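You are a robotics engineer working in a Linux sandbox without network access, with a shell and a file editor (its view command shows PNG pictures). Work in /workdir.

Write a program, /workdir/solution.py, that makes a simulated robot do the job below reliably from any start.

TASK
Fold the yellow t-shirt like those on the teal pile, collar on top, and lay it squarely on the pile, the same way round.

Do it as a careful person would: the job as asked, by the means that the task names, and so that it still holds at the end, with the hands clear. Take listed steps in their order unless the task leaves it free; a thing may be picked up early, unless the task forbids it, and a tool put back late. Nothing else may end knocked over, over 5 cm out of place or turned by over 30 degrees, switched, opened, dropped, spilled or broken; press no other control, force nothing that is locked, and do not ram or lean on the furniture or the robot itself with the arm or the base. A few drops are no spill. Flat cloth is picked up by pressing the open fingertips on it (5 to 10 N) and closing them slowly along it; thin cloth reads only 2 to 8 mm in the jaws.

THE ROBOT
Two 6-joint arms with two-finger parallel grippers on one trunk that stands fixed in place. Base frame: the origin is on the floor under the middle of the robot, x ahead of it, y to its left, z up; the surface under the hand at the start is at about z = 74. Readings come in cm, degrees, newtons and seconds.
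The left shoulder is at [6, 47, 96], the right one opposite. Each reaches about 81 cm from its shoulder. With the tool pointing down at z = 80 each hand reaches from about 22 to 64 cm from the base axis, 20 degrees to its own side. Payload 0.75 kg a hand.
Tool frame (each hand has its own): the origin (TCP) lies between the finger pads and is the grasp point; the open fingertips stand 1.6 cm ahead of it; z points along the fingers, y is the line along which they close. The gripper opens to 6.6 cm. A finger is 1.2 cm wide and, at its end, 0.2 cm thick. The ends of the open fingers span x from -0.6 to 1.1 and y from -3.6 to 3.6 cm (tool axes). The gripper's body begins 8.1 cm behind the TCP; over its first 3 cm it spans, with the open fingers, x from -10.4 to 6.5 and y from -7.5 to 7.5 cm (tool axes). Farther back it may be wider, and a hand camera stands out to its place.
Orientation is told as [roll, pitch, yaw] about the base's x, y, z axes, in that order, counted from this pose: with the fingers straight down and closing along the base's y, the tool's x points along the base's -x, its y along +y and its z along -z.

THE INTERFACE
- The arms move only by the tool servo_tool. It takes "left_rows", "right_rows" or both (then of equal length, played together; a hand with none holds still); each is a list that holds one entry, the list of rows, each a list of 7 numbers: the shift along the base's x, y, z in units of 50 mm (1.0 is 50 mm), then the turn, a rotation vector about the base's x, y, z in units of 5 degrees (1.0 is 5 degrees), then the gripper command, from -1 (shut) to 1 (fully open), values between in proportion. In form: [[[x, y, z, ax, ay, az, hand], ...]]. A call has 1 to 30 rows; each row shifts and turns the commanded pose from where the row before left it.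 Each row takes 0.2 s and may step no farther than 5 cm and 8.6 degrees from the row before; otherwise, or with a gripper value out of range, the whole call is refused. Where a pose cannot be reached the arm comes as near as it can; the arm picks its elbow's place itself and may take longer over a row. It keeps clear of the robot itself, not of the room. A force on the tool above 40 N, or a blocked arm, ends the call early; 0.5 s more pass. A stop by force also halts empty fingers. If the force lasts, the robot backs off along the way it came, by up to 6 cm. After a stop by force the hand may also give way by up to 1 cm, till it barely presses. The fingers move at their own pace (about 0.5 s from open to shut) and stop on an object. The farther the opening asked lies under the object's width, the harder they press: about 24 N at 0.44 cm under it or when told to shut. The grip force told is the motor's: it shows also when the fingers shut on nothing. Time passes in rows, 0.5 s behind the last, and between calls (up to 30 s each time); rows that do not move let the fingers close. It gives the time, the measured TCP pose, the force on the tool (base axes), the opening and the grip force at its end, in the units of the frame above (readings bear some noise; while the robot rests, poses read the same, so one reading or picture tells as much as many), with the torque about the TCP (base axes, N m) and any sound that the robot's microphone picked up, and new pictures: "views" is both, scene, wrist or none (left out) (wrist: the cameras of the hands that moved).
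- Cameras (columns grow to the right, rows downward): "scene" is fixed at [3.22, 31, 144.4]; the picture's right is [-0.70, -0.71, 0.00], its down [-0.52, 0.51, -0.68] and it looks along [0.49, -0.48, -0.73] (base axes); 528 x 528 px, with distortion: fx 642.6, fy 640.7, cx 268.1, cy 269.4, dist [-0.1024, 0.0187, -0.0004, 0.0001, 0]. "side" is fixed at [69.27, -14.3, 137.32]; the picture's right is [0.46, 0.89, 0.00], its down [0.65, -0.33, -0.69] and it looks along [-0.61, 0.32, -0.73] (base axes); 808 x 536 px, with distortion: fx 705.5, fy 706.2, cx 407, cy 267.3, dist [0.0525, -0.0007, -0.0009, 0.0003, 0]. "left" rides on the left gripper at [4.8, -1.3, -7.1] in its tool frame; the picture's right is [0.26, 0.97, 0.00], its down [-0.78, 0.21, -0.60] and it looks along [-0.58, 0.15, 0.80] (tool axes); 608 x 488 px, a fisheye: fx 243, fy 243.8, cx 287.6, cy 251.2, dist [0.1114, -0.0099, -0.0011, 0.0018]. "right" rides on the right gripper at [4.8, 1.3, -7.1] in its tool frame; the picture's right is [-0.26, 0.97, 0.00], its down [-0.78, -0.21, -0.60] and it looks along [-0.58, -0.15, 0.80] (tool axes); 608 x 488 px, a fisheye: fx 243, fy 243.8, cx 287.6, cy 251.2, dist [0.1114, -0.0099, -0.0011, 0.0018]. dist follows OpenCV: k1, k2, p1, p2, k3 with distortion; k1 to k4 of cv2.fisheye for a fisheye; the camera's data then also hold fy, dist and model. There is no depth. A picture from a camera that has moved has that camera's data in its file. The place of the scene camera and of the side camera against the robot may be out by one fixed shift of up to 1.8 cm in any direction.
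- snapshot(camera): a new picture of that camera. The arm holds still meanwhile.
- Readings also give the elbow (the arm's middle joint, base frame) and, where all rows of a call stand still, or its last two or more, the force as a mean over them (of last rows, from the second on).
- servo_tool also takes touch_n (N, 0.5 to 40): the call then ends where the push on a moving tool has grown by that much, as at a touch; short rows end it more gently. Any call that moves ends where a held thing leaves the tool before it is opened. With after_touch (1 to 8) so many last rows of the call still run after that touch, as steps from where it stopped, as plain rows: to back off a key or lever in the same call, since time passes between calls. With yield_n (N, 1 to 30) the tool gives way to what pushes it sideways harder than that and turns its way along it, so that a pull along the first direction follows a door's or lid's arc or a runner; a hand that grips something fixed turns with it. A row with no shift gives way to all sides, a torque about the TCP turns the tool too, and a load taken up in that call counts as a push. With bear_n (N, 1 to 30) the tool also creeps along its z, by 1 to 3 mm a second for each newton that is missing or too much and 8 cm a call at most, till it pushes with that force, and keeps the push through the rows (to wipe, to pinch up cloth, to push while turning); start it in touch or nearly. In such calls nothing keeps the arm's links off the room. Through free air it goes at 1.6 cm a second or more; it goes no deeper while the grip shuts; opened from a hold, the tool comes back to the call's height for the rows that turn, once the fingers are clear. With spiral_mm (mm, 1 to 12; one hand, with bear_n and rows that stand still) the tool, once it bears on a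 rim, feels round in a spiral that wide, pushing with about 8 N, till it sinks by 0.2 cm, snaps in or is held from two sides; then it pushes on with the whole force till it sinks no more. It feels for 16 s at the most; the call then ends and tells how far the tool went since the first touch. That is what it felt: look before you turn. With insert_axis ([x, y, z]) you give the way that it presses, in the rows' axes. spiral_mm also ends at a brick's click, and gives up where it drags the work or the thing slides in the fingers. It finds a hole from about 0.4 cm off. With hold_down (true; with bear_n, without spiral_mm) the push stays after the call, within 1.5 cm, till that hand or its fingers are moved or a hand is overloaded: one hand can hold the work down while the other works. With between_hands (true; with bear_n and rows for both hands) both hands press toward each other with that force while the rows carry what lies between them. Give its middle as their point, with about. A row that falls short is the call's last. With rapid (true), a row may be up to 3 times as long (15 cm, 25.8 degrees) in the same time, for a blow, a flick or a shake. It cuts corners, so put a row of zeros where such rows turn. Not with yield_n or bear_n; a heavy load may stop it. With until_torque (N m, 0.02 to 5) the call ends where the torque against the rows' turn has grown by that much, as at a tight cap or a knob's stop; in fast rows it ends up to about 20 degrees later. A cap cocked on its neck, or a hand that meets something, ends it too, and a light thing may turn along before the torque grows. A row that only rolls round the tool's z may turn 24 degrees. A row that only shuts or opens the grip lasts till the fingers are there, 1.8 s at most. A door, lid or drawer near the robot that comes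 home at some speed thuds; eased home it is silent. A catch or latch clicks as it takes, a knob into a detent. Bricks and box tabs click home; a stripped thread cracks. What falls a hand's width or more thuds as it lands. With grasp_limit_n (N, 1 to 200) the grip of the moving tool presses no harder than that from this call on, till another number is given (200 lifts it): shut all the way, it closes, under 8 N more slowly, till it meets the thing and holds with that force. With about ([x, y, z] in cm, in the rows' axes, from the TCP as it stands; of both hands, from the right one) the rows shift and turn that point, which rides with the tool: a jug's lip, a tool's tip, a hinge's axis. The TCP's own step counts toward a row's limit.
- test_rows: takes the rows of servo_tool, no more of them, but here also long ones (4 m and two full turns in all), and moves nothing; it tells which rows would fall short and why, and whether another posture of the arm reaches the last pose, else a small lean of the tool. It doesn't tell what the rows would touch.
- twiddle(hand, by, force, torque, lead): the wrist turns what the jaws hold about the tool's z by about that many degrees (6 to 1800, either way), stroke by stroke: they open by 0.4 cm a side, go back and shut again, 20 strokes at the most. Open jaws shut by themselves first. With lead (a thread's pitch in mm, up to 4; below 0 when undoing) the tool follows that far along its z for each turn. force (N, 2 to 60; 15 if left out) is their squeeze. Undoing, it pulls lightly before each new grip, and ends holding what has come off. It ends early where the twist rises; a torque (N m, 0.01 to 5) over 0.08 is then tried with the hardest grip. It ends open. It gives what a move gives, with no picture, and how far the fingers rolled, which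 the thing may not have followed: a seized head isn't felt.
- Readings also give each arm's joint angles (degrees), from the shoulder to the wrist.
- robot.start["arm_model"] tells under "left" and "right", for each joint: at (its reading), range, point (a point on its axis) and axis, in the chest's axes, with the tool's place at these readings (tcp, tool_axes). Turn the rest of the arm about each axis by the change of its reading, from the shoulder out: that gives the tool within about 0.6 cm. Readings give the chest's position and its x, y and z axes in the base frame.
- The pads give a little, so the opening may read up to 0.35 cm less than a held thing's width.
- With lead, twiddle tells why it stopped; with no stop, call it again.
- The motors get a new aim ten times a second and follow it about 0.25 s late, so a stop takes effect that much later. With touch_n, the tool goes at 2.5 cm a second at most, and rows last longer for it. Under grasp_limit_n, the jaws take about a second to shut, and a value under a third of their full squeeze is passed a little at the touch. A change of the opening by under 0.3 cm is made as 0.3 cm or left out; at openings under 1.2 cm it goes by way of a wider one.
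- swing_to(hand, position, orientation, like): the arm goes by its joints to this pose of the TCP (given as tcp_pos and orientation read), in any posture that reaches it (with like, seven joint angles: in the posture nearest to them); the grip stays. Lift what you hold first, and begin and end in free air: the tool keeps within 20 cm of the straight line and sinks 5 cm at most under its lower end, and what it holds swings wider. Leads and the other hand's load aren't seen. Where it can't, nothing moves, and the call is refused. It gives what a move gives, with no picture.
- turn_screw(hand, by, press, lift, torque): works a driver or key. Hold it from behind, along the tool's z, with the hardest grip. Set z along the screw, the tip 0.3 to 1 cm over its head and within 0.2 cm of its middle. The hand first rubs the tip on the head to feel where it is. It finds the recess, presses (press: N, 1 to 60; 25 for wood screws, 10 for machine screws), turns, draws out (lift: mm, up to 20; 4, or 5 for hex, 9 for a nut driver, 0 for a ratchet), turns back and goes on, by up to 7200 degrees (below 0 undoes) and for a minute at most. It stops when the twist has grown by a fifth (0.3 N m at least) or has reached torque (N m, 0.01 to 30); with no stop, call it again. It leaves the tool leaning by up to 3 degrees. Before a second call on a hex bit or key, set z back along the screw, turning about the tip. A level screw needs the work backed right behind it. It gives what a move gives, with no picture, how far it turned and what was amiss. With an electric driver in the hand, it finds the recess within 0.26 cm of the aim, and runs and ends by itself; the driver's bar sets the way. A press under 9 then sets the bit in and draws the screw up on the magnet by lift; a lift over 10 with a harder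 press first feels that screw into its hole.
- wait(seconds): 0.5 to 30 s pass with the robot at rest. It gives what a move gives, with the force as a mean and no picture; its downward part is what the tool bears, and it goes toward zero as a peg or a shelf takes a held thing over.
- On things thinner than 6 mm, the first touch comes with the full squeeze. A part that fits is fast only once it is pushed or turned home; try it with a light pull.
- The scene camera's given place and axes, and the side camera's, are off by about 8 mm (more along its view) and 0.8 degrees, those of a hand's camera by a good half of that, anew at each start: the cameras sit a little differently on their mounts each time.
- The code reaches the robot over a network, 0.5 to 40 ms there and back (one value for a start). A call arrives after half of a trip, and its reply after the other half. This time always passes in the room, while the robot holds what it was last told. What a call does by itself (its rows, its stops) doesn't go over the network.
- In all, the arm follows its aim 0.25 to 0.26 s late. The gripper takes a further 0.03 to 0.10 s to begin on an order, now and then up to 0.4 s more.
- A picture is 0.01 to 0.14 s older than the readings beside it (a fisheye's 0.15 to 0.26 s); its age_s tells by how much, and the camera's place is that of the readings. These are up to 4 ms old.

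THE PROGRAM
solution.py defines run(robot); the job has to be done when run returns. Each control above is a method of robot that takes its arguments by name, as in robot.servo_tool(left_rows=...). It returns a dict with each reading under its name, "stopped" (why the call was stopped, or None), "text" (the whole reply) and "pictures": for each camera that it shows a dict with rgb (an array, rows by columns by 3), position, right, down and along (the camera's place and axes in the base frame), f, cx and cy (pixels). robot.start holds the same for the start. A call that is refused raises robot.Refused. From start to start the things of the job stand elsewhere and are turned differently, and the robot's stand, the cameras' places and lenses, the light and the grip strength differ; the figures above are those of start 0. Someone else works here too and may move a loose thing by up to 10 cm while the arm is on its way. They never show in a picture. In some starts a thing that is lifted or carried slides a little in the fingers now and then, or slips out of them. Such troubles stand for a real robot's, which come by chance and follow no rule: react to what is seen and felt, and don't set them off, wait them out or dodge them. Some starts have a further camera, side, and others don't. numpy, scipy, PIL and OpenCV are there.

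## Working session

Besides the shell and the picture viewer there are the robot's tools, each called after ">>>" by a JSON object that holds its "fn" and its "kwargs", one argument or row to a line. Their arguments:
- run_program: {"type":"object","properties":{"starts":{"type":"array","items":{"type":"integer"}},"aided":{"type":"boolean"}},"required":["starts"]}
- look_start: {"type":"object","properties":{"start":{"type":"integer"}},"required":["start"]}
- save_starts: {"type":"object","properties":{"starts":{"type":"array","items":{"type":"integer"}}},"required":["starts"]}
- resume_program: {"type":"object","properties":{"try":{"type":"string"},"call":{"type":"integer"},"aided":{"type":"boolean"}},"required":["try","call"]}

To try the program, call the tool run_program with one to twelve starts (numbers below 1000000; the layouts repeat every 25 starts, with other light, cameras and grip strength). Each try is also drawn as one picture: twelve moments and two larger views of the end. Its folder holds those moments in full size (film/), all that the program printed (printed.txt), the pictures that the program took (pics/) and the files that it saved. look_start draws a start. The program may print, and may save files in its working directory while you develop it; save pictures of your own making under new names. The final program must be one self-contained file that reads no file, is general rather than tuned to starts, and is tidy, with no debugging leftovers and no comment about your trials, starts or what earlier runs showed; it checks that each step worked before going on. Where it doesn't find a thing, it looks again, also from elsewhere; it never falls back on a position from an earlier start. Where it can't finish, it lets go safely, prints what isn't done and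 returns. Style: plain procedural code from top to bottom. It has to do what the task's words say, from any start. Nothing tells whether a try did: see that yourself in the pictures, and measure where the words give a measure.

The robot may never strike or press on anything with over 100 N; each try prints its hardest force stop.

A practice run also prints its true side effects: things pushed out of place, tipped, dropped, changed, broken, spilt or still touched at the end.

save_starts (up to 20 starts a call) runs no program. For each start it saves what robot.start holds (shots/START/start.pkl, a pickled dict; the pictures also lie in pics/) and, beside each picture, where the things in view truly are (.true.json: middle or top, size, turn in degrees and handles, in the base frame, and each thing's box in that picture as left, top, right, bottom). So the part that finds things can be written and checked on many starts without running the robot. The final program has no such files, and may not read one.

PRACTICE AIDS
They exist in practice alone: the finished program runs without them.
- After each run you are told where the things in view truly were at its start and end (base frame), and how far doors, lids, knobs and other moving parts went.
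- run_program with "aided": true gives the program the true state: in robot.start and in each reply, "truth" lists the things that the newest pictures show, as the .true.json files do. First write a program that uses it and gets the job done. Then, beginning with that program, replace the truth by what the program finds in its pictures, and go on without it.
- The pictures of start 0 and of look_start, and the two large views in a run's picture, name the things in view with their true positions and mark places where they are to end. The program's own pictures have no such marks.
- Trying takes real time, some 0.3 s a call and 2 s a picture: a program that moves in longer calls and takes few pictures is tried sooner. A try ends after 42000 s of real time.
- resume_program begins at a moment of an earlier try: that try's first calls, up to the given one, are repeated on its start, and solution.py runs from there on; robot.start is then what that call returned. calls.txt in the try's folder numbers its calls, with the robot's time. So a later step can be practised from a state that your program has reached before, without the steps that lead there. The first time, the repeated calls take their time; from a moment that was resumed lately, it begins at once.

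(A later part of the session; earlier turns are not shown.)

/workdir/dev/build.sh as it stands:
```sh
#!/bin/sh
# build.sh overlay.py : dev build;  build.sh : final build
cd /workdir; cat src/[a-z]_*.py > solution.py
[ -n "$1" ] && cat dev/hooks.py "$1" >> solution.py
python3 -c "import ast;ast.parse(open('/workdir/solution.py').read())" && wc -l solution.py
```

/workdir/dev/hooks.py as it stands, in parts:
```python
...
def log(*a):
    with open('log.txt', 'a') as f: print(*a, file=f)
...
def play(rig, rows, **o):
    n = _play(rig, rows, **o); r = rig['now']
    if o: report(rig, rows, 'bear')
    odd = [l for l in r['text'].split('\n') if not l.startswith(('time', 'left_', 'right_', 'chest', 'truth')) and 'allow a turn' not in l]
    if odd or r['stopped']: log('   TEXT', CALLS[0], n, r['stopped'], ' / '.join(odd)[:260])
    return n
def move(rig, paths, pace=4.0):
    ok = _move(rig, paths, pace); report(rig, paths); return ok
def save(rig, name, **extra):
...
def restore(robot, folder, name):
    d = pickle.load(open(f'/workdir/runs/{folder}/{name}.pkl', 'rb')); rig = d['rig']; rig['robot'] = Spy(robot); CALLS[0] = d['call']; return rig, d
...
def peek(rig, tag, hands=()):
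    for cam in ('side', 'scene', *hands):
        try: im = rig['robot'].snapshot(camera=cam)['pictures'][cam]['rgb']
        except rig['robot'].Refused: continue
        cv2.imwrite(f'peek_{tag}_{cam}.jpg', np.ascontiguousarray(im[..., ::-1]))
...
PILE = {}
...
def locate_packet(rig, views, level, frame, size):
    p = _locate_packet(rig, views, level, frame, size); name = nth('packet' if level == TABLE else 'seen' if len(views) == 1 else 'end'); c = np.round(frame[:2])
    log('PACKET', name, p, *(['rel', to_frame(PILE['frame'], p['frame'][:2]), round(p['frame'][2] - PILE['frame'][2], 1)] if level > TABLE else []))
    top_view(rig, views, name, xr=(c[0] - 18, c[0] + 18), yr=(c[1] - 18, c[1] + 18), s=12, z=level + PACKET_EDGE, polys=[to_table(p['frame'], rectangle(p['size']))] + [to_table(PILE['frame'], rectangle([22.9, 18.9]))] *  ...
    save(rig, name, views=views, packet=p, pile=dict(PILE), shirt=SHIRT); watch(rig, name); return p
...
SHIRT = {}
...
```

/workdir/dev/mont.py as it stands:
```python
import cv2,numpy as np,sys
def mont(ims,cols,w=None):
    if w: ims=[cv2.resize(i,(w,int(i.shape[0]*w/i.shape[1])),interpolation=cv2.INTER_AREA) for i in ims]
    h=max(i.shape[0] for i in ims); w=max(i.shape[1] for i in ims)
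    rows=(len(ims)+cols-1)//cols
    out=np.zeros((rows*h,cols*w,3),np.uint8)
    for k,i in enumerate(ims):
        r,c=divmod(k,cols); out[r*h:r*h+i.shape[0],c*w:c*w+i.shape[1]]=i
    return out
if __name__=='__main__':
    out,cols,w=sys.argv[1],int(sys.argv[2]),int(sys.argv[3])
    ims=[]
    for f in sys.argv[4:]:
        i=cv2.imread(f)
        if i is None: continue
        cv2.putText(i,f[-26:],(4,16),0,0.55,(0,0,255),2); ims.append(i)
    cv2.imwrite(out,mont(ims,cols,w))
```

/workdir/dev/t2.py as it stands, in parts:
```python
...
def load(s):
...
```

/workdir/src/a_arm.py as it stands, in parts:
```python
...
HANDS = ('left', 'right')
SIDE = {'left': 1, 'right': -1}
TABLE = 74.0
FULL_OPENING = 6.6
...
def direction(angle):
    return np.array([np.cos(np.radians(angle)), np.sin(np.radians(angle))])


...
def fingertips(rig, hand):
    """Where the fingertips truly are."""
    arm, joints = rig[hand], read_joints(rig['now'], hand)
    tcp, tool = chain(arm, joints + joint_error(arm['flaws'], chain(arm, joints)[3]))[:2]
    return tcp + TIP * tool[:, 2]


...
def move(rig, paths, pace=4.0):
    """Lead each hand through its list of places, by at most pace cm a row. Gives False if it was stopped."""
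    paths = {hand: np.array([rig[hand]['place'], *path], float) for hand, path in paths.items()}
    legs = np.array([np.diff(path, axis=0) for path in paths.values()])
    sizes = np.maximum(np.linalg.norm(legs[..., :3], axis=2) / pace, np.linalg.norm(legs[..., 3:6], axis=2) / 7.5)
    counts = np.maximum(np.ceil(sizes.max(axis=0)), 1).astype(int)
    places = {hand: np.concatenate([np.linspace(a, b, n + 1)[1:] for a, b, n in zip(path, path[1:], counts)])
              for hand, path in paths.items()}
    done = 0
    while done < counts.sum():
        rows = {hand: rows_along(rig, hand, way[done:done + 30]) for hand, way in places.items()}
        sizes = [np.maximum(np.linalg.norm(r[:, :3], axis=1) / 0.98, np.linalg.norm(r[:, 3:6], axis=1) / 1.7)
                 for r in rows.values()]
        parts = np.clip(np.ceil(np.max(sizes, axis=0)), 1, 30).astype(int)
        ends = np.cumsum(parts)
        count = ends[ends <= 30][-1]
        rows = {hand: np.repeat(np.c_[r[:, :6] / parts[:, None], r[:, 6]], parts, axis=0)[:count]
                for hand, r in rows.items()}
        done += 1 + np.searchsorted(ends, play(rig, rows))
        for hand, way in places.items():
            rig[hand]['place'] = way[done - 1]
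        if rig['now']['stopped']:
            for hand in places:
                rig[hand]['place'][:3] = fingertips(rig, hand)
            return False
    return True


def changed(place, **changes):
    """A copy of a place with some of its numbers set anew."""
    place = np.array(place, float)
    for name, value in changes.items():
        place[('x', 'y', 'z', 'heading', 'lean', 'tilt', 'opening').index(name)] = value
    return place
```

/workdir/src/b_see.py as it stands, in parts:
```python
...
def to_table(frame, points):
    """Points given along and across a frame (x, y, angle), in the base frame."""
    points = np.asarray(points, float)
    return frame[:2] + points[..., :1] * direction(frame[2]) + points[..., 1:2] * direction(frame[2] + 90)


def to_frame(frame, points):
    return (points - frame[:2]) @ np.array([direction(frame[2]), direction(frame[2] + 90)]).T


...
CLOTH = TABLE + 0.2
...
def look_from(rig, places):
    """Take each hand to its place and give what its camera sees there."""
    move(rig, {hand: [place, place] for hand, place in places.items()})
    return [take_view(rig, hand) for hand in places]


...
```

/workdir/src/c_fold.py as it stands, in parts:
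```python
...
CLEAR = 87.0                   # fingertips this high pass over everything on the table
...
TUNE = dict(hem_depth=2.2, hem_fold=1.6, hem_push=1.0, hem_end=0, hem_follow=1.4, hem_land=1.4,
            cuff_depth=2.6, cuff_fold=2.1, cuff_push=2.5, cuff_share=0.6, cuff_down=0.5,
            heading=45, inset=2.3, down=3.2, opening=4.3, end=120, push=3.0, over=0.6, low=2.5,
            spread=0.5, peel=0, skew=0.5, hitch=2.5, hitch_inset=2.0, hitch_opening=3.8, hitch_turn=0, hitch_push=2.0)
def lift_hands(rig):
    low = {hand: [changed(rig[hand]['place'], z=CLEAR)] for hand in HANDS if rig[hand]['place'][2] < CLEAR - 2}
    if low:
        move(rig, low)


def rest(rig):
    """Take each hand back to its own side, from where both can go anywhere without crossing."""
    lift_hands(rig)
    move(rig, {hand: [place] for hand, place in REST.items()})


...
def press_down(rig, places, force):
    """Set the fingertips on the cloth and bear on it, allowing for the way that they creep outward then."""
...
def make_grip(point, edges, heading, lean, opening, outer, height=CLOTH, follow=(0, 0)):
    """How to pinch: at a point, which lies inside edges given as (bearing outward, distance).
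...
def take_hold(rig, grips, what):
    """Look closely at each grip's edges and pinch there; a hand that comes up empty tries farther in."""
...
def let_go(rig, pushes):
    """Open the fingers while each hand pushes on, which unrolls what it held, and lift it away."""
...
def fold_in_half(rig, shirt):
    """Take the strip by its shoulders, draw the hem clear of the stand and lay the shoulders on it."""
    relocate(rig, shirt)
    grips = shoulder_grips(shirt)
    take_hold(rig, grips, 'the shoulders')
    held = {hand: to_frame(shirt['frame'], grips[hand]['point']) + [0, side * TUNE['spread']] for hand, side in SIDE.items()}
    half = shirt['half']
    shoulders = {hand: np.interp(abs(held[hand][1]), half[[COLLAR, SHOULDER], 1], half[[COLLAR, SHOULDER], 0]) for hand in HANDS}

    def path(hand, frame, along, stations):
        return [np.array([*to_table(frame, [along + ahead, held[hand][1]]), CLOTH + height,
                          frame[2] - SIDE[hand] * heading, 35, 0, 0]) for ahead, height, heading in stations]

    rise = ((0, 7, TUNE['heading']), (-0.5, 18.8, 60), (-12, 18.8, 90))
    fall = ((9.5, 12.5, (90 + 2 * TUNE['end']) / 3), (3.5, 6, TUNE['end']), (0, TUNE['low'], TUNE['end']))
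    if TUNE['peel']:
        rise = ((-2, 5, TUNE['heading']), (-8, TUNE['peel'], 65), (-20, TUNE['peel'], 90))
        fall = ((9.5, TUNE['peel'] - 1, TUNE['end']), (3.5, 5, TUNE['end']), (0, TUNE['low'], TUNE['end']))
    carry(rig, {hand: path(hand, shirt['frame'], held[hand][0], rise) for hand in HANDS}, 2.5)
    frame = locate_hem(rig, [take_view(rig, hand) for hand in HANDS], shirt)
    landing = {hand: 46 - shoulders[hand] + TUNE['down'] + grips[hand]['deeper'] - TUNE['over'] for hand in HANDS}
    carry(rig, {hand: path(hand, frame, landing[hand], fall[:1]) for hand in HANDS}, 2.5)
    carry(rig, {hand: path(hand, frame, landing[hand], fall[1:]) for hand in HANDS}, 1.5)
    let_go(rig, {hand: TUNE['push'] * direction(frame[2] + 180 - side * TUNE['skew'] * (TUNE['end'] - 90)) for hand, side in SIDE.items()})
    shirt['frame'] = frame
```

View /tmp/a.png

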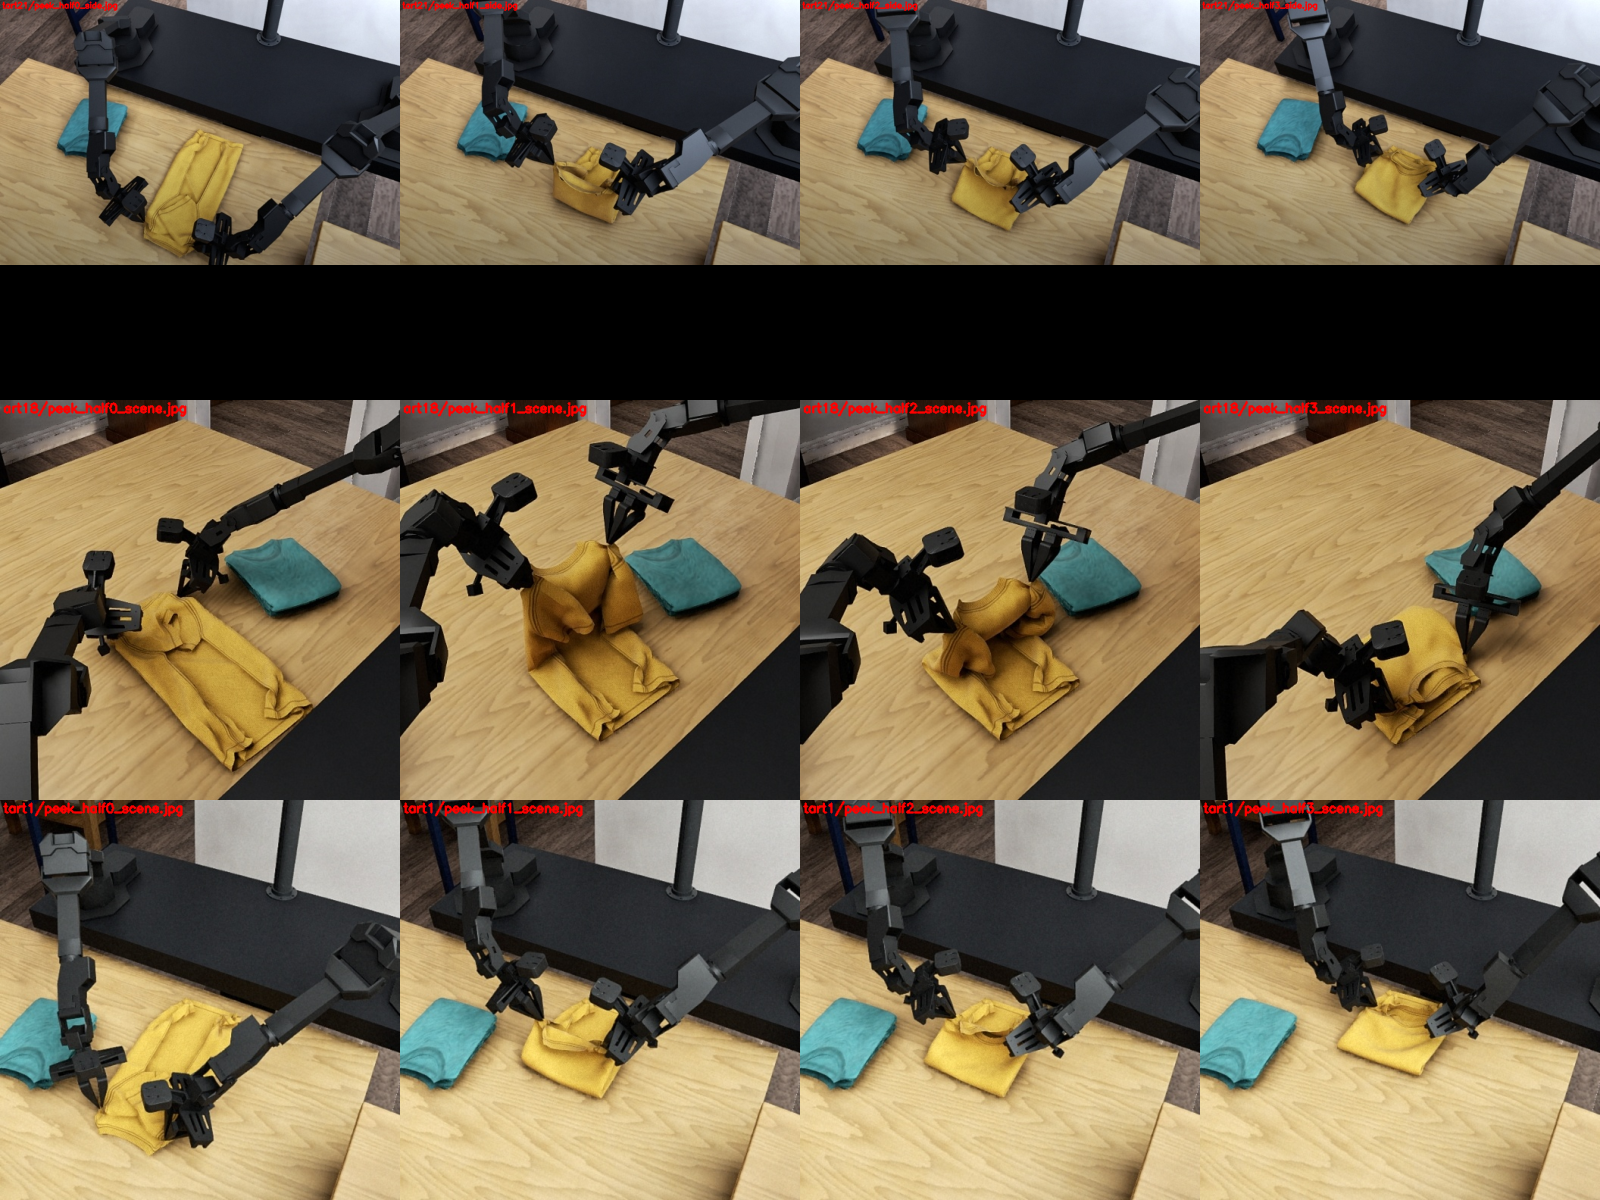

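View /tmp/b.png

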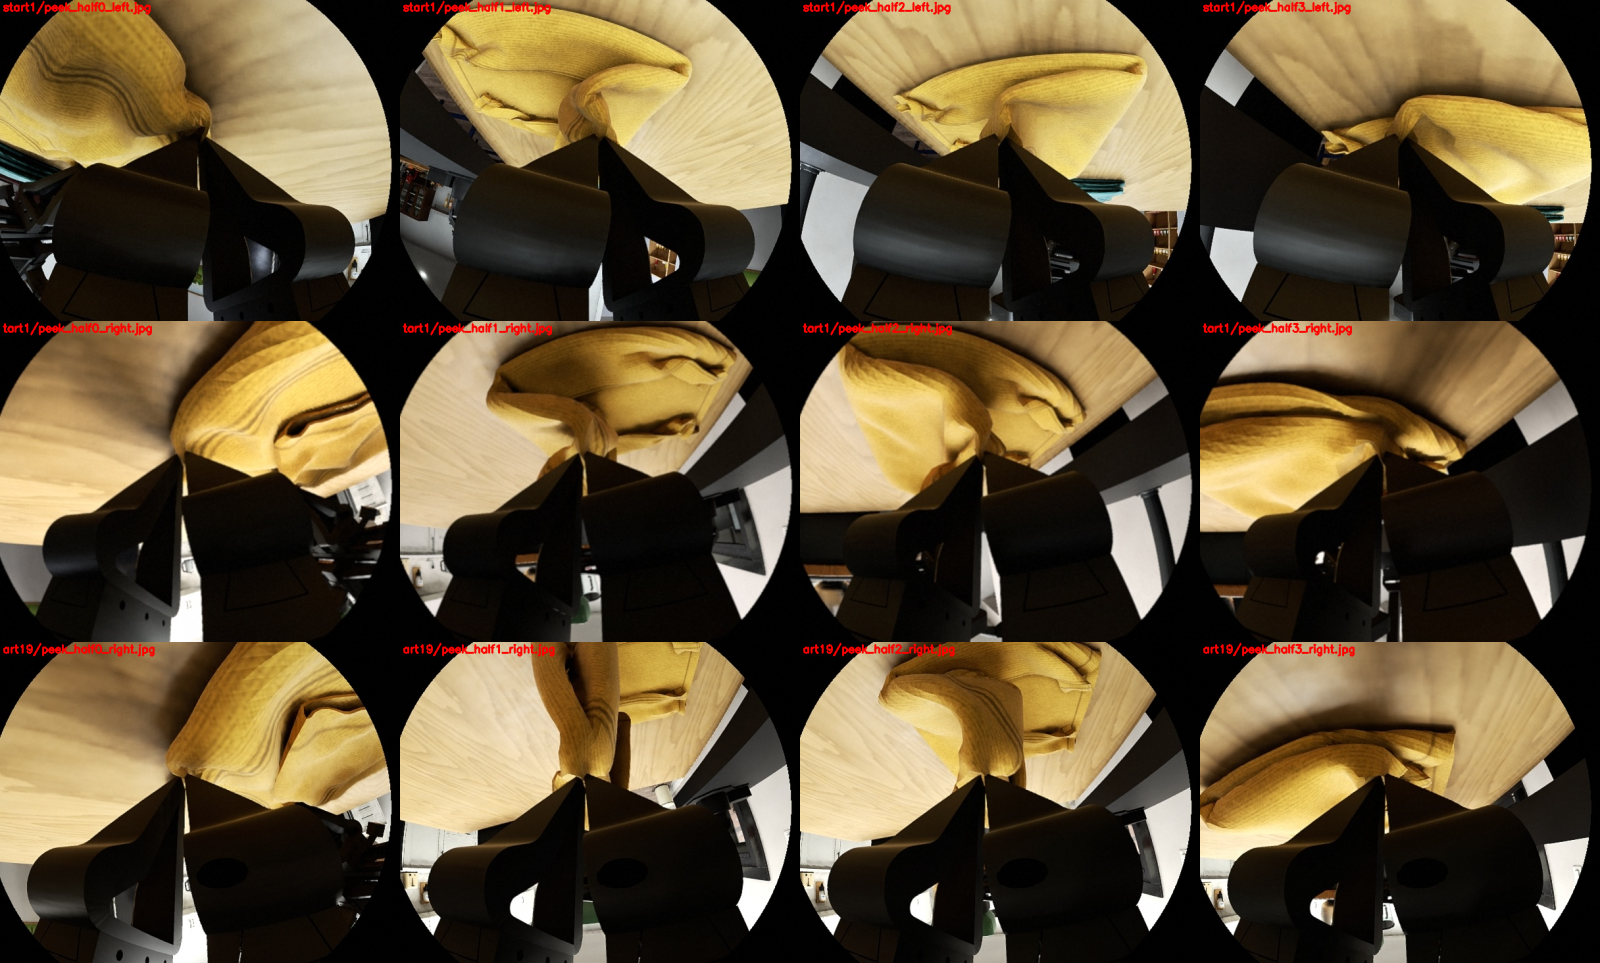

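```bash
cd /workdir/runs && python3 - <<'E'
import cv2,numpy as np,sys
sys.path.insert(0,'../dev')
from mont import mont
ims=[]
for s,cam,box in ((1,'scene',(0,130,400,430)),(18,'scene',(100,80,500,380)),(21,'side',(80,130,500,445)),(19,'scene',(100,100,500,400))):
    for k in (0,1,2,4,5):
        i=cv2.imread(f'024_start{s}/peek_drag{k}_{cam}.jpg')
        i=cv2.resize(i[box[1]:box[3],box[0]:box[2]],(340,255)); cv2.putText(i,f'{s}:{k}',(4,16),0,.6,(0,0,255),2); ims.append(i)
cv2.imwrite('/tmp/a.png',mont(ims,5))
E
grep COURSE 024_start{1,18,21,19}/log.txt
```

```text
024_start1/log.txt:COURSE [26.42 -6.41 14.5 ] [42.02 -2.38 14.5 ] [ 42.02  -2.38 -66.36] [ 52.45 -26.19 -66.36] [  52.45  -26.19 -121.36]
024_start18/log.txt:COURSE [37.49 -7.36 47.6 ] [41.26 -3.23 47.6 ] [ 41.26  -3.23 -72.6 ] [ 49.63 -29.95 -72.6 ] [  49.63  -29.95 -142.6 ]
024_start21/log.txt:COURSE [ 36.47  -6.24 -18.69] [ 52.73 -11.74 -18.69] [  52.73  -11.74 -118.59] [  38.37  -38.09 -118.59] [  38.37  -38.09 -118.59]
024_start19/log.txt:COURSE [36.89 -7.66 49.03] [37.98 -6.41 49.03] [ 37.98  -6.41 -93.04] [ 36.92 -26.38 -93.04] [ 36.92 -26.38 -93.04]
```

View /tmp/a.png

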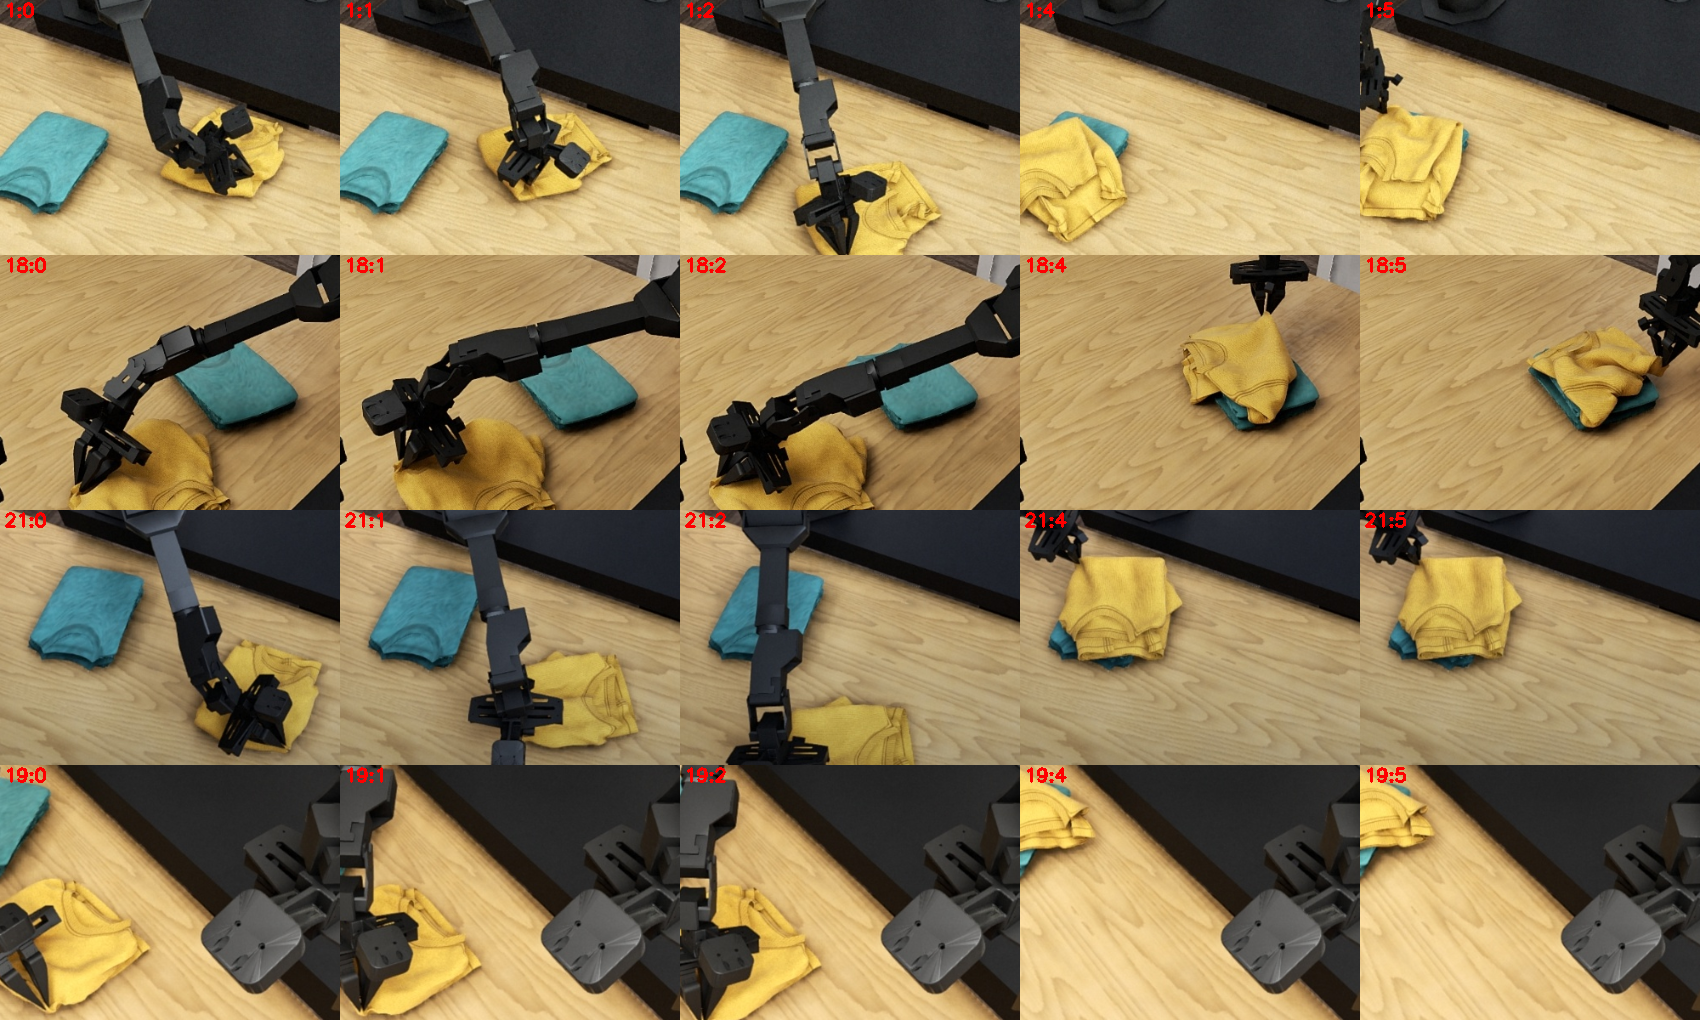

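```bash
cd /workdir
cp -r src dev/src_024
grep -E "SAVED|SLIDE|FIT|HEM" runs/024_start21/log.txt runs/024_start19/log.txt | cut -c1-200; tail -22 runs/024_start3/log.txt | cut -c1-260
python3 - <<'E'
import re
p='/workdir/src/a_arm.py'; s=open(p).read()
s=s.replace("def move(rig, paths, pace=4.0):","def move(rig, paths, pace=4.0, **options):").replace("np.searchsorted(ends, play(rig, rows))","np.searchsorted(ends, play(rig, rows, **options))")
open(p,'w').write(s)
p='/workdir/dev/hooks.py'; s=open(p).read()
s=s.replace("""def move(rig, paths, pace=4.0):
    ok = _move(rig, paths, pace);""","""def move(rig, paths, pace=4.0, **o):
    ok = _move(rig, paths, pace, **o);""")
open(p,'w').write(s)
p='/workdir/src/c_fold.py'; s=open(p).read()
s=s.replace("rise = ((-2, 5, TUNE['heading']), (-8, TUNE['peel'], 65), (-20, TUNE['peel'], 90))","rise = ((0.5, 4, TUNE['heading']), (0.5, TUNE['peel'], TUNE['heading']), (-6, TUNE['peel'], 65), (-15, TUNE['peel'], 90))")
open(p,'w').write(s)
E
cat > dev/e15.py <<'E'
def press_drag(rig, paths, force=4):
    starts = {hand: path[0] for hand, path in paths.items()}
    move(rig, {hand: [changed(start, z=CLEAR)] for hand, start in starts.items()})
    press_down(rig, starts, force)
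    for hand in paths: rig[hand]['place'][:3] = fingertips(rig, hand)
    move(rig, {hand: [changed(p, z=rig[hand]['place'][2]) for p in path[1:]] for hand, path in paths.items()}, 2.0, bear_n=force, insert_axis=[0, 0, -1])
    for hand in paths: rig[hand]['place'][:3] = fingertips(rig, hand)
    lift_hands(rig)
def turn_packet(rig, packet, goal):
    frames = np.linspace(packet['frame'], goal, 20)
    corner = np.array([packet['size'][0] / 2 - 4.5, -6.0]); total = goal[2] - packet['frame'][2]
    paths = {hand: [np.array([*to_table(f, side * corner), CLOTH + .6, f[2] - packet['frame'][2] - total / 2 - side * 40, 0, 0, 0]) for f in frames] for hand, side in SIDE.items()}
    press_drag(rig, paths)
def look_packet(rig, frame, size=(22.9, 18.9)):
    rest(rig); x, y = frame[:2]
    views = [v for dx, hd in ((-8, 0), (6, -25)) for v in look_from(rig, {h: np.array([max(x + dx, 30), y + s * 13, 97, s * hd, 0, 0, FULL_OPENING]) for h, s in SIDE.items()})]
    return locate_packet(rig, views, TABLE, frame, size)
def corner_grips(packet, a=45, inset=2.3, down=2.3, opening=4.3):
    frame, grips = packet['frame'], {}
    for hand, side in SIDE.items():
        point = to_table(frame, [down - packet['size'][0] / 2, side * (packet['size'][1] / 2 - inset)])
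        edges = [(frame[2] + 180, down), (frame[2] + side * 90, inset), (frame[2] + 180, down)]
        grips[hand] = make_grip(point, edges, frame[2] + (a - 180 if side > 0 else -a), 15 * (side > 0), opening, -1, CLOTH + .5)
    return grips
def hang_and_drape(rig, packet, goal, level, a=45):
    grips = corner_grips(packet, a); rest(rig); take_hold(rig, grips, 'the fold')
    frame = packet['frame']; held = {h: to_frame(frame, grips[h]['point']) + [0, s * .5] for h, s in SIDE.items()}
    def path(h, f, z0, st): return [np.array([*to_table(f, held[h] + [du, 0]), z0 + dz, grips[h]['heading'] + f[2] - frame[2], grips[h]['lean'], 0, 0]) for du, dz in st]
    peek(rig, 'hang0', HANDS)
    _carry(rig, {h: path(h, frame, TABLE, [(2, 7), (7, 14), (11, 20), (12, 25)]) for h in HANDS}, 2.5); peek(rig, 'hang1', HANDS)
    _carry(rig, {h: path(h, goal, level, [(20, 22), (19, 18), (14, 15)]) for h in HANDS}, 2.5); peek(rig, 'hang2', HANDS)
    _carry(rig, {h: path(h, goal, level, [(7, 9), (2, 4), (0, 2)]) for h in HANDS}, 2); peek(rig, 'hang3', HANDS)
    let_go(rig, {h: 2 * direction(goal[2] + s * (90 + a)) for h, s in SIDE.items()})
def run(robot):
    rig, d = restore(robot, '024_start21', 'top2_1'); SHIRT.update(d['shirt']); shirt = SHIRT
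    PILE.update(pickle.load(open('/workdir/runs/024_start21/calib.pkl', 'rb'))['pile'])
    TUNE.update(peel=8, over=4.5)
    try:
        fold_in_half(rig, shirt)
        packet = look_packet(rig, np.r_[to_table(shirt['frame'], [11, 0]), shirt['frame'][2] + 180])
        goal = np.array([45, 4, 35.]); turn_packet(rig, packet, goal)
        packet = look_packet(rig, goal)
        goal = np.array([40, -2, 10.]); hang_and_drape(rig, packet, goal, TABLE)
        look_packet(rig, goal)
    except RuntimeError as e: log('TROUBLE', e); lift_hands(rig); return
E
dev/build.sh dev/e15.py
```

```text
runs/024_start21/log.txt:SAVED calib call 25
runs/024_start21/log.txt:FIT top0_1 [21.03  7.03 -6.55] {} 0.7
runs/024_start21/log.txt:SAVED top0_1 call 32
runs/024_start21/log.txt:FIT top1_1 [20.88  5.71 -5.24] {-1: array([8.58, 9.65, 8.6 ])} 1.7
runs/024_start21/log.txt:SAVED top1_1 call 51
runs/024_start21/log.txt:SLIDE [20.88  5.71 -5.24] [20.5  -3.8  -1.24]
runs/024_start21/log.txt:FIT top1_2 [20.62 -3.69  0.11] {-1: array([8.76, 9.08, 9.45])} 1.9
runs/024_start21/log.txt:SAVED top1_2 call 65
runs/024_start21/log.txt:FIT top2_1 [20.04 -2.71 -0.95] {-1: array([8.19, 9.84, 8.71]), 1: array([8.87, 9.95, 9.31])} 2.2
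runs/024_start21/log.txt:SAVED top2_1 call 84
runs/024_start21/log.txt:HEM [29.38 -2.09 -1.03] from [20.04 -2.71 -0.95]
runs/024_start21/log.txt:SAVED packet1 call 135
runs/024_start21/log.txt:SAVED seen1 call 172
runs/024_start21/log.txt:SAVED end1 call 182
runs/024_start19/log.txt:SAVED calib call 25
runs/024_start19/log.txt:FIT top0_1 [20.53 11.27  6.75] {} 0.6
runs/024_start19/log.txt:SAVED top0_1 call 32
runs/024_start19/log.txt:SLIDE [20.53 11.27  6.75] [20.5   3.8   2.75]
runs/024_start19/log.txt:FIT top0_2 [20.21  2.95  4.05] {} 1.0
runs/024_start19/log.txt:SAVED top0_2 call 46
runs/024_start19/log.txt:FIT top1_1 [20.32  2.35  4.65] {-1: array([9.68, 9.68, 8.96])} 1.3
runs/024_start19/log.txt:SAVED top1_1 call 65
runs/024_start19/log.txt:SLIDE [20.32  2.35  4.65] [20.69 -3.8   0.65]
runs/024_start19/log.txt:FIT top1_2 [20.9  -4.1   1.72] {-1: array([10.35,  9.65,  9.42])} 1.3
runs/024_start19/log.txt:SAVED top1_2 call 79
runs/024_start19/log.txt:FIT top2_1 [20.63 -2.65  0.11] {-1: array([10.73, 10.03,  8.47]), 1: array([ 9.64, 10.  ,  9.69])} 1.3
runs/024_start19/log.txt:SAVED top2_1 call 98
runs/024_start19/log.txt:HEM [29.94 -3.65 -0.16] from [20.63 -2.65  0.11]
runs/024_start19/log.txt:SAVED packet1 call 135
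runs/024_start19/log.txt:SAVED seen1 call 172
runs/024_start19/log.txt:SAVED end1 call 182
#33 t=33.9 real=49 l [36.  23.  95.   0.   0.   0.   6.6] d=[ 0.3 -0.4  0.4] F=[4.7, -3.6, 0.7] o=6.59 g=0.0 
#33 t=33.9 real=49 r [ 36.  -23.   95.    0.    0.    0.    6.6] d=[0.2 0.  0.5] F=[3.6, 4.0, 1.5] o=6.59 g=0.0 
#34 t=36.6 real=51 r [ 49.5 -22.3  89.  -33.5   0.    0.    6.6] d=[-0.2  0.1 -0.2] F=[-5.8, -2.5, -0.9] o=6.59 g=0.1 
#34 t=36.6 real=51 l [ 23.9 -14.1  89.   52.1 -31.5   0.    6.6] d=[ 0.   0.2 -0.3] F=[-2.0, 5.2, 0.0] o=6.59 g=0.0 
#37 t=38.1 real=54 r [ 49.1 -22.5  76.2 -33.5   0.    0.    3.6] d=[-0.2 -0.2 -0. ] F=[0.6, 0.0, 1.8] o=3.64 g=0.1 
#37 t=38.1 real=54 l [ 23.8 -13.8  76.2  52.1 -32.    0.    4.9] d=[-0.2  0.3 -0.2] F=[1.9, -2.0, 0.7] o=4.82 g=0.1 
#38 t=39.0 real=66 r [ 49.1 -22.5  74.4 -33.5   0.    0.    3.6] d=[0.3 0.1 0.3] F=[-4.9, -3.1, 4.3] o=3.6 g=0.1 
#38 t=39.0 real=66 l [ 23.8 -13.8  74.4  52.1 -32.    0.    4.9] d=[-0.  -0.1  0.1] F=[-2.2, 5.8, 3.1] o=4.82 g=0.1 
#39 t=40.5 real=95 r [ 49.1 -22.5  74.4 -33.5   0.    0.    3.6] d=[0.5 0.2 0.2] F=[-6.0, -3.8, 9.6] o=3.56 g=0.0 bear
#39 t=40.5 real=95 l [ 23.8 -13.8  74.4  52.1 -32.    0.    4.9] d=[ 0.1 -0.4 -0.2] F=[-1.7, 4.9, 6.4] o=4.86 g=0.7 bear
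#40 t=42.4 real=135 r [ 49.1 -22.5  74.4 -33.5   0.    0.    3.6] d=[1.7 1.7 0.2] F=[-5.9, -4.8, 9.4] o=0.4 g=9.7 bear
#40 t=42.4 real=135 l [ 23.8 -13.8  74.4  52.1 -32.    0.    4.9] d=[-1.   0.7 -0.2] F=[5.6, -9.3, 7.5] o=0.25 g=24.1 bear
#41 t=43.8 real=163 r [ 50.5 -20.9  77.5 -33.5   0.    0.    0. ] d=[-0.9 -0.1 -1. ] F=[-0.5, -0.2, -2.9] o=0.32 g=24.5 
#41 t=43.8 real=163 l [ 22.5 -13.1  77.5  52.1 -32.    0.    0. ] d=[-0.8  1.1 -1.8] F=[2.7, -5.8, -3.5] o=0.25 g=24.8 
HELD {'right': (0.32, [50.5, -20.8]), 'left': (0.25, [22.0, -12.7])}
#42 t=47.0 real=229 r [49.4 -0.9 80.1 30.8 15.   0.   0. ] d=[0.4 0.1 0.3] F=[1.1, -0.2, 1.3] o=0.32 g=24.2 
#42 t=47.0 real=229 l [ 23.6  -5.5  77.6   0.  -20.    0.    0. ] d=[-0.1 -0.2  0.9] F=[0.2, -0.9, 1.4] o=0.25 g=23.8 
#43 t=48.3 real=253 r [49.5  0.6 75.8 30.8 15.   0.   0. ] d=[-0.2 -0.3 -0.4] F=[0.6, 0.9, 1.6] o=0.32 g=24.0 
#43 t=48.3 real=253 l [ 23.6  -5.   75.7   0.  -20.    0.    0. ] d=[-0.  -0.   0.1] F=[-0.2, -2.9, 2.8] o=0.25 g=23.6 
TROUBLE the arms were in each other's way
#45 t=51.0 real=301 l [ 23.6  -5.   87.    0.  -20.    0.    0. ] d=[-0.2  0.1 -0.4] F=[-0.4, 0.5, -2.7] o=0.0 g=19.0 
#45 t=51.0 real=301 r [49.5  0.6 87.  30.8 15.   0.   0. ] d=[-0.8 -0.9 -3.3] F=[7.0, 8.1, -1.3] o=0.25 g=24.1 
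1032 solution.py
```

>>> {"fn": "resume_program", "kwargs": {
  "try": "024_start21",
  "call": 84,
  "aided": true
}}

```text
start 21: the program ran to its end; ended at 185 s after 97 calls; force stops 0; side effects: none; picture: runs/025_start21/film.png
truly, at the start (base frame, cm): yellow t-shirt middle [43.9, 4.4, 74.2], its own corners (two of the hem, then the upper outer ends) [[19.0, -9.5, 74.2], [22.8, 23.6, 74.2], [58.2, 28.2, 74.3], [52.4, -22.0, 74.3]], the middle of its top edge [64.1, 2.1, 74.2], 100% lying open; folded teal t-shirt middle [35.8, -42.1, 77.1], turned -80.0 degrees; folded teal t-shirt middle [37.2, -42.0, 75.0], turned -82.0 degrees
truly, at the end (base frame, cm): yellow t-shirt middle [39.2, -1.9, 75.1], its own corners (two of the hem, then the upper outer ends) [[47.4, 13.8, 76.7], [53.0, -3.1, 75.2], [45.5, -6.8, 75.3], [45.2, 0.2, 75.8]], the middle of its top edge [47.9, -4.9, 76.2], 36% lying open; folded teal t-shirt middle [35.8, -42.1, 77.1], turned -80.0 degrees; folded teal t-shirt middle [37.2, -42.0, 75.0], turned -82.0 degrees
```

```bash
cd /workdir/runs/025_start21 && grep -E "HELD|TROUBLE|PACKET|TEXT|HEM|SAVED" log.txt | cut -c1-220; python3 ../../dev/mont.py /tmp/a.png 3 500 packet{1,2,3}.png peek_hang{1,2,3}_side.jpg peek_hang{1,2,3}_left.jpg
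```

```text
SAVED top2_1 call 91
HELD {'left': (0.32, [59.5, 4.8]), 'right': (0.53, [59.7, -10.0])}
HEM [25.44  1.31  1.79] from [20.09 -2.97 -1.37]
PACKET packet1 {'frame': array([ 30.57,  -0.68, 184.14]), 'size': array([21.86, 21.85]), 'miss': np.float64(1.8966765731277402)}
SAVED packet1 call 128
PACKET packet2 {'frame': array([44.07,  4.79, 40.31]), 'size': array([22.04, 22.18]), 'miss': np.float64(2.038441211214543)}
SAVED packet2 call 143
HELD {'left': (0.14, [32.3, 5.4]), 'right': (0.39, [42.1, -6.5])}
PACKET packet3 {'frame': array([38.81, -2.3 ,  8.6 ]), 'size': array([19.16, 28.05]), 'miss': np.float64(2.6389497603222516)}
SAVED packet3 call 180
```

View /tmp/a.png

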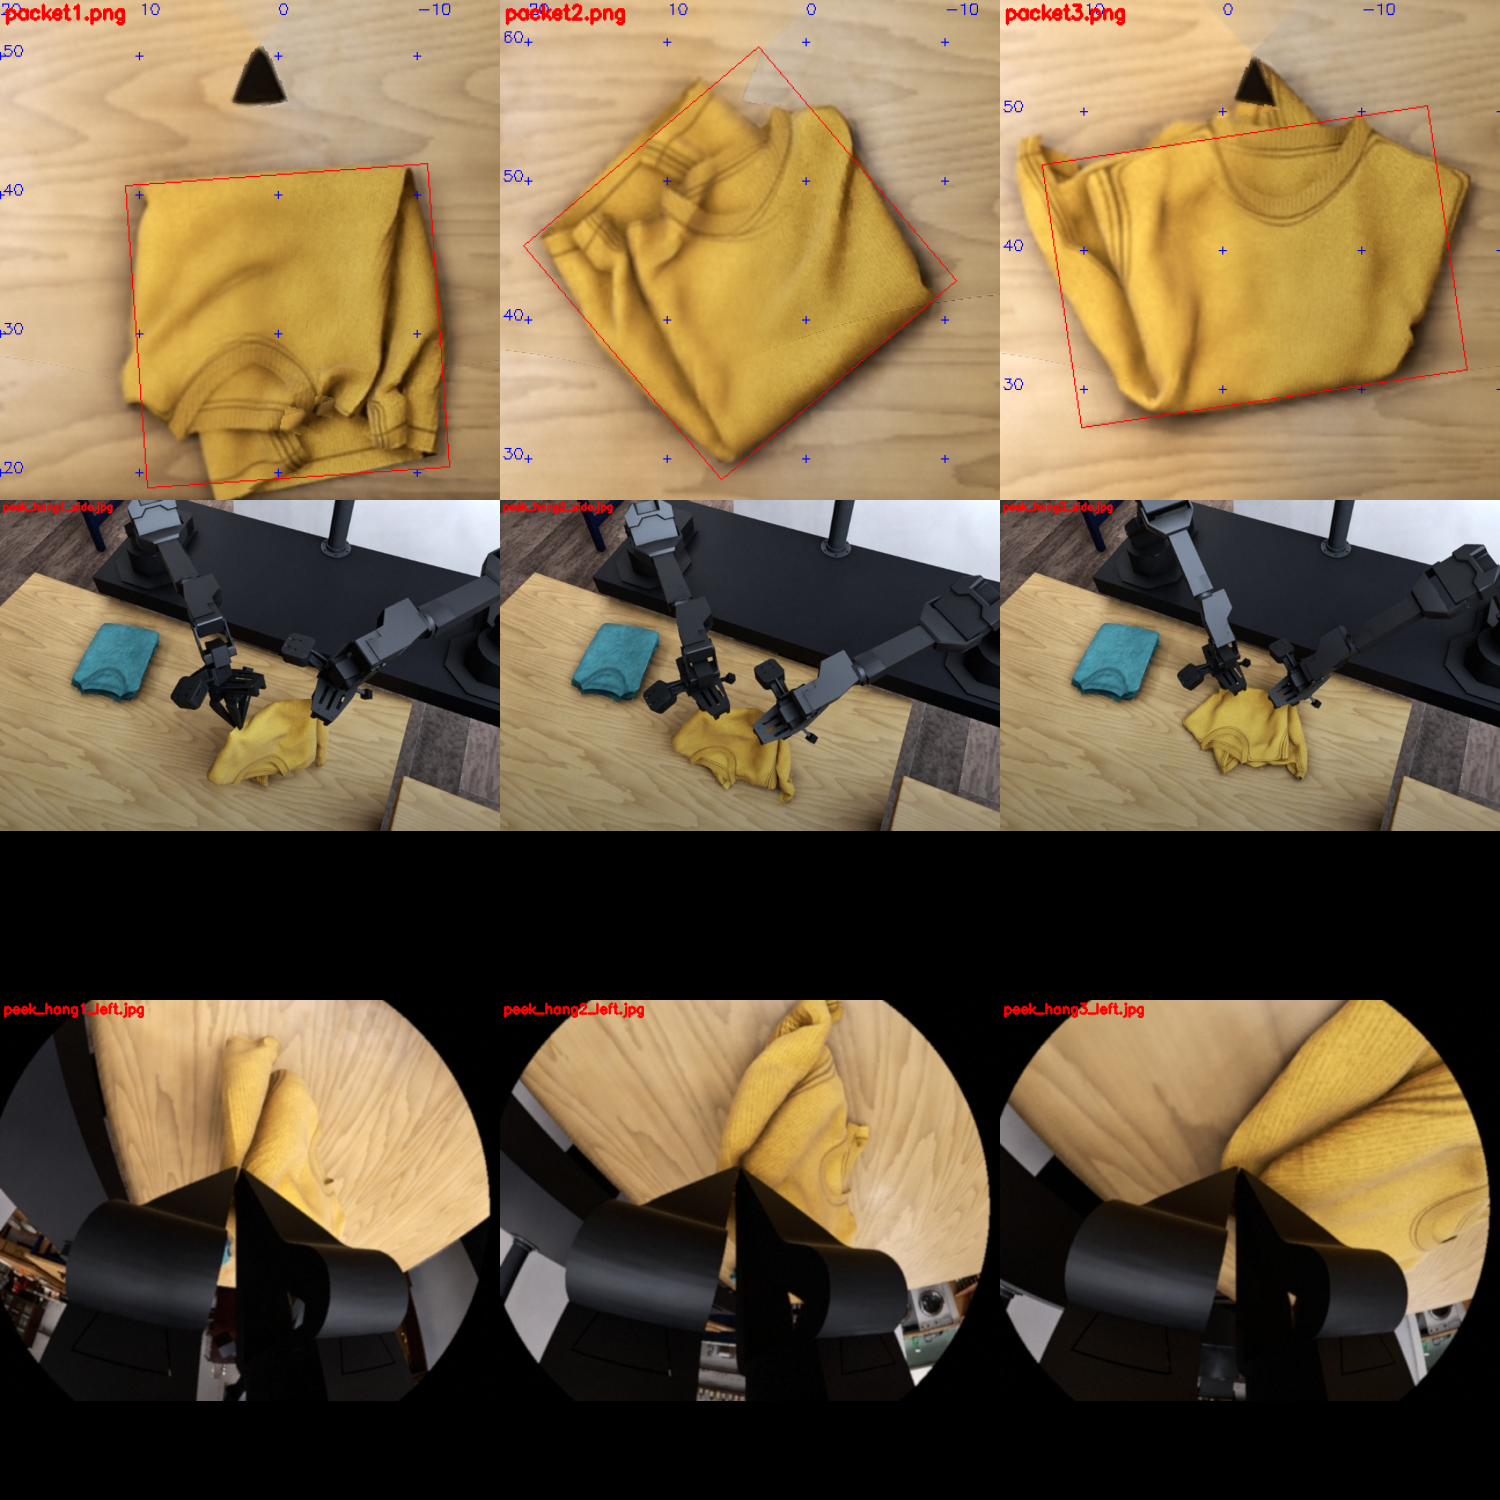

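```bash
cd /workdir
python3 - <<'E'
import json,numpy as np
for s in range(25):
    T={}
    for cam in ('scene','right','side'):
        try: t=json.load(open(f'shots/{s}/pics/000_{cam}.true.json'))['things']
        except FileNotFoundError: continue
        for a in t:
            if 'teal' in a['name']: T[a['centre'][2]>76]=(*a['centre'][:2],round((a['yaw']+180)%180-90))
    top=T.get(True); 
    if top:
        th=np.radians(top[2]); print(s,top,T.get(False),'minx %.1f'%(top[0]-11.45*np.cos(th)-9.45*abs(np.sin(th))))
    else: print(s,T)
E
sed -n 1,60p dev/t15.py
```

```text
0 (37.1, -42.4, 2) (38.2, -43.1, 0) minx 25.3
1 (49.2, -30.9, 4) (50.6, -31.5, 1) minx 37.1
2 {}
3 (42.5, -36.6, -1) (43.6, -37.5, -4) minx 30.9
4 (35.4, -31.5, -9) (36.3, -33.0, -11) minx 22.6
5 (38.2, -38.4, 2) (39.3, -39.2, -1) minx 26.4
6 (50.3, -36.5, -14) (51.0, -37.7, -17) minx 36.9
7 (38.7, -39.4, 9) (40.0, -39.5, 6) minx 25.9
8 (43.1, -33.2, -7) (43.9, -34.7, -10) minx 30.6
9 (46.7, -40.4, 29) (47.9, -40.9, 27) minx 32.1
10 (29.7, -39.9, 2) (30.9, -40.6, 0) minx 17.9
11 (39.9, -30.0, -10) (40.7, -31.4, -12) minx 27.0
12 (49.0, -35.8, -15) None minx 35.5
13 (36.3, -34.7, -19) (36.9, -35.6, -22) minx 22.4
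14 (40.8, -47.0, 17) (42.1, -47.0, 14) minx 27.1
15 (36.6, -46.7, -20) (37.2, -47.5, -22) minx 22.6
16 (41.7, -33.2, -20) (42.3, -34.0, -22) minx 27.7
17 (44.9, -43.3, -26) (45.4, -44.0, -28) minx 30.5
18 (46.6, -31.8, -18) (47.2, -32.7, -20) minx 32.8
19 (35.7, -31.8, 35) (36.9, -32.2, 32) minx 20.9
20 {}
21 (35.8, -42.1, 10) (37.2, -42.0, 8) minx 22.9
22 (38.7, -39.8, 13) (40.0, -39.7, 11) minx 25.4
23 (41.4, -46.9, -13) (42.1, -48.2, -16) minx 28.1
24 (35.1, -33.6, -28) (35.5, -34.3, -30) minx 20.6
exec(open('/workdir/solution.py').read())
L=pickle.load(open('dev/layouts.pkl','rb')); rig=pickle.load(open('runs/022_start1/pile.pkl','rb'))['rig']
for s,(f,p) in L.items():
    pile={'frame':p,'size':np.array([21.9,17.9])}; shirt={'frame':f.copy(),'half':HALF_SHIRT,'folds':{},'leftmost':to_table(f,HALF_SHIRT[CUFF_HIGH])[1]}
    first=-1 if f[1]>.5 else 1; out=[]
    for side in (first,-first):
        frame,goal=shirt['frame'],working_frame(shirt,side,pile)
        room = side < 0 or to_table(frame, shirt['half'][CUFF_HIGH])[1] < shirt['leftmost'] - HAND_ROOM + 1
        near = np.abs(np.diff([to_table(f, [[0, 0], [CHEST, 0]]) for f in (frame, goal)], axis=0)).max() < 1.5
        ok=room and (near or side * frame[1] < -0.5 and -side * to_table(frame, [CHEST, 0])[1] < 7.5)
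        if not ok: shirt['frame']=goal
        g=side_grips(shirt,side); out.append(('-' if ok else goal.round(1), grip_place(rig,HAND_ON[-side],g[HAND_ON[-side]],0)[[0,1,3,4]].round()))
        shirt['folds'][side]=np.full(3,9.3)
    fr=shirt['frame']; pk=np.r_[to_table(fr,[17,0]),fr[2]+180]; c=np.array([-9,-7.])
    legs=_drag_course(rig,to_table(pk,c),pk[2]+bearing(c),to_table(p,c),p[2]+bearing(c),pile)
    print(s,f.round(1),*out[0],*out[1],'first',round(legs[1][0,2]),'pivot',round(legs[3][0,2]-legs[4][-1,2]),'run',2*len(legs[3]))
```

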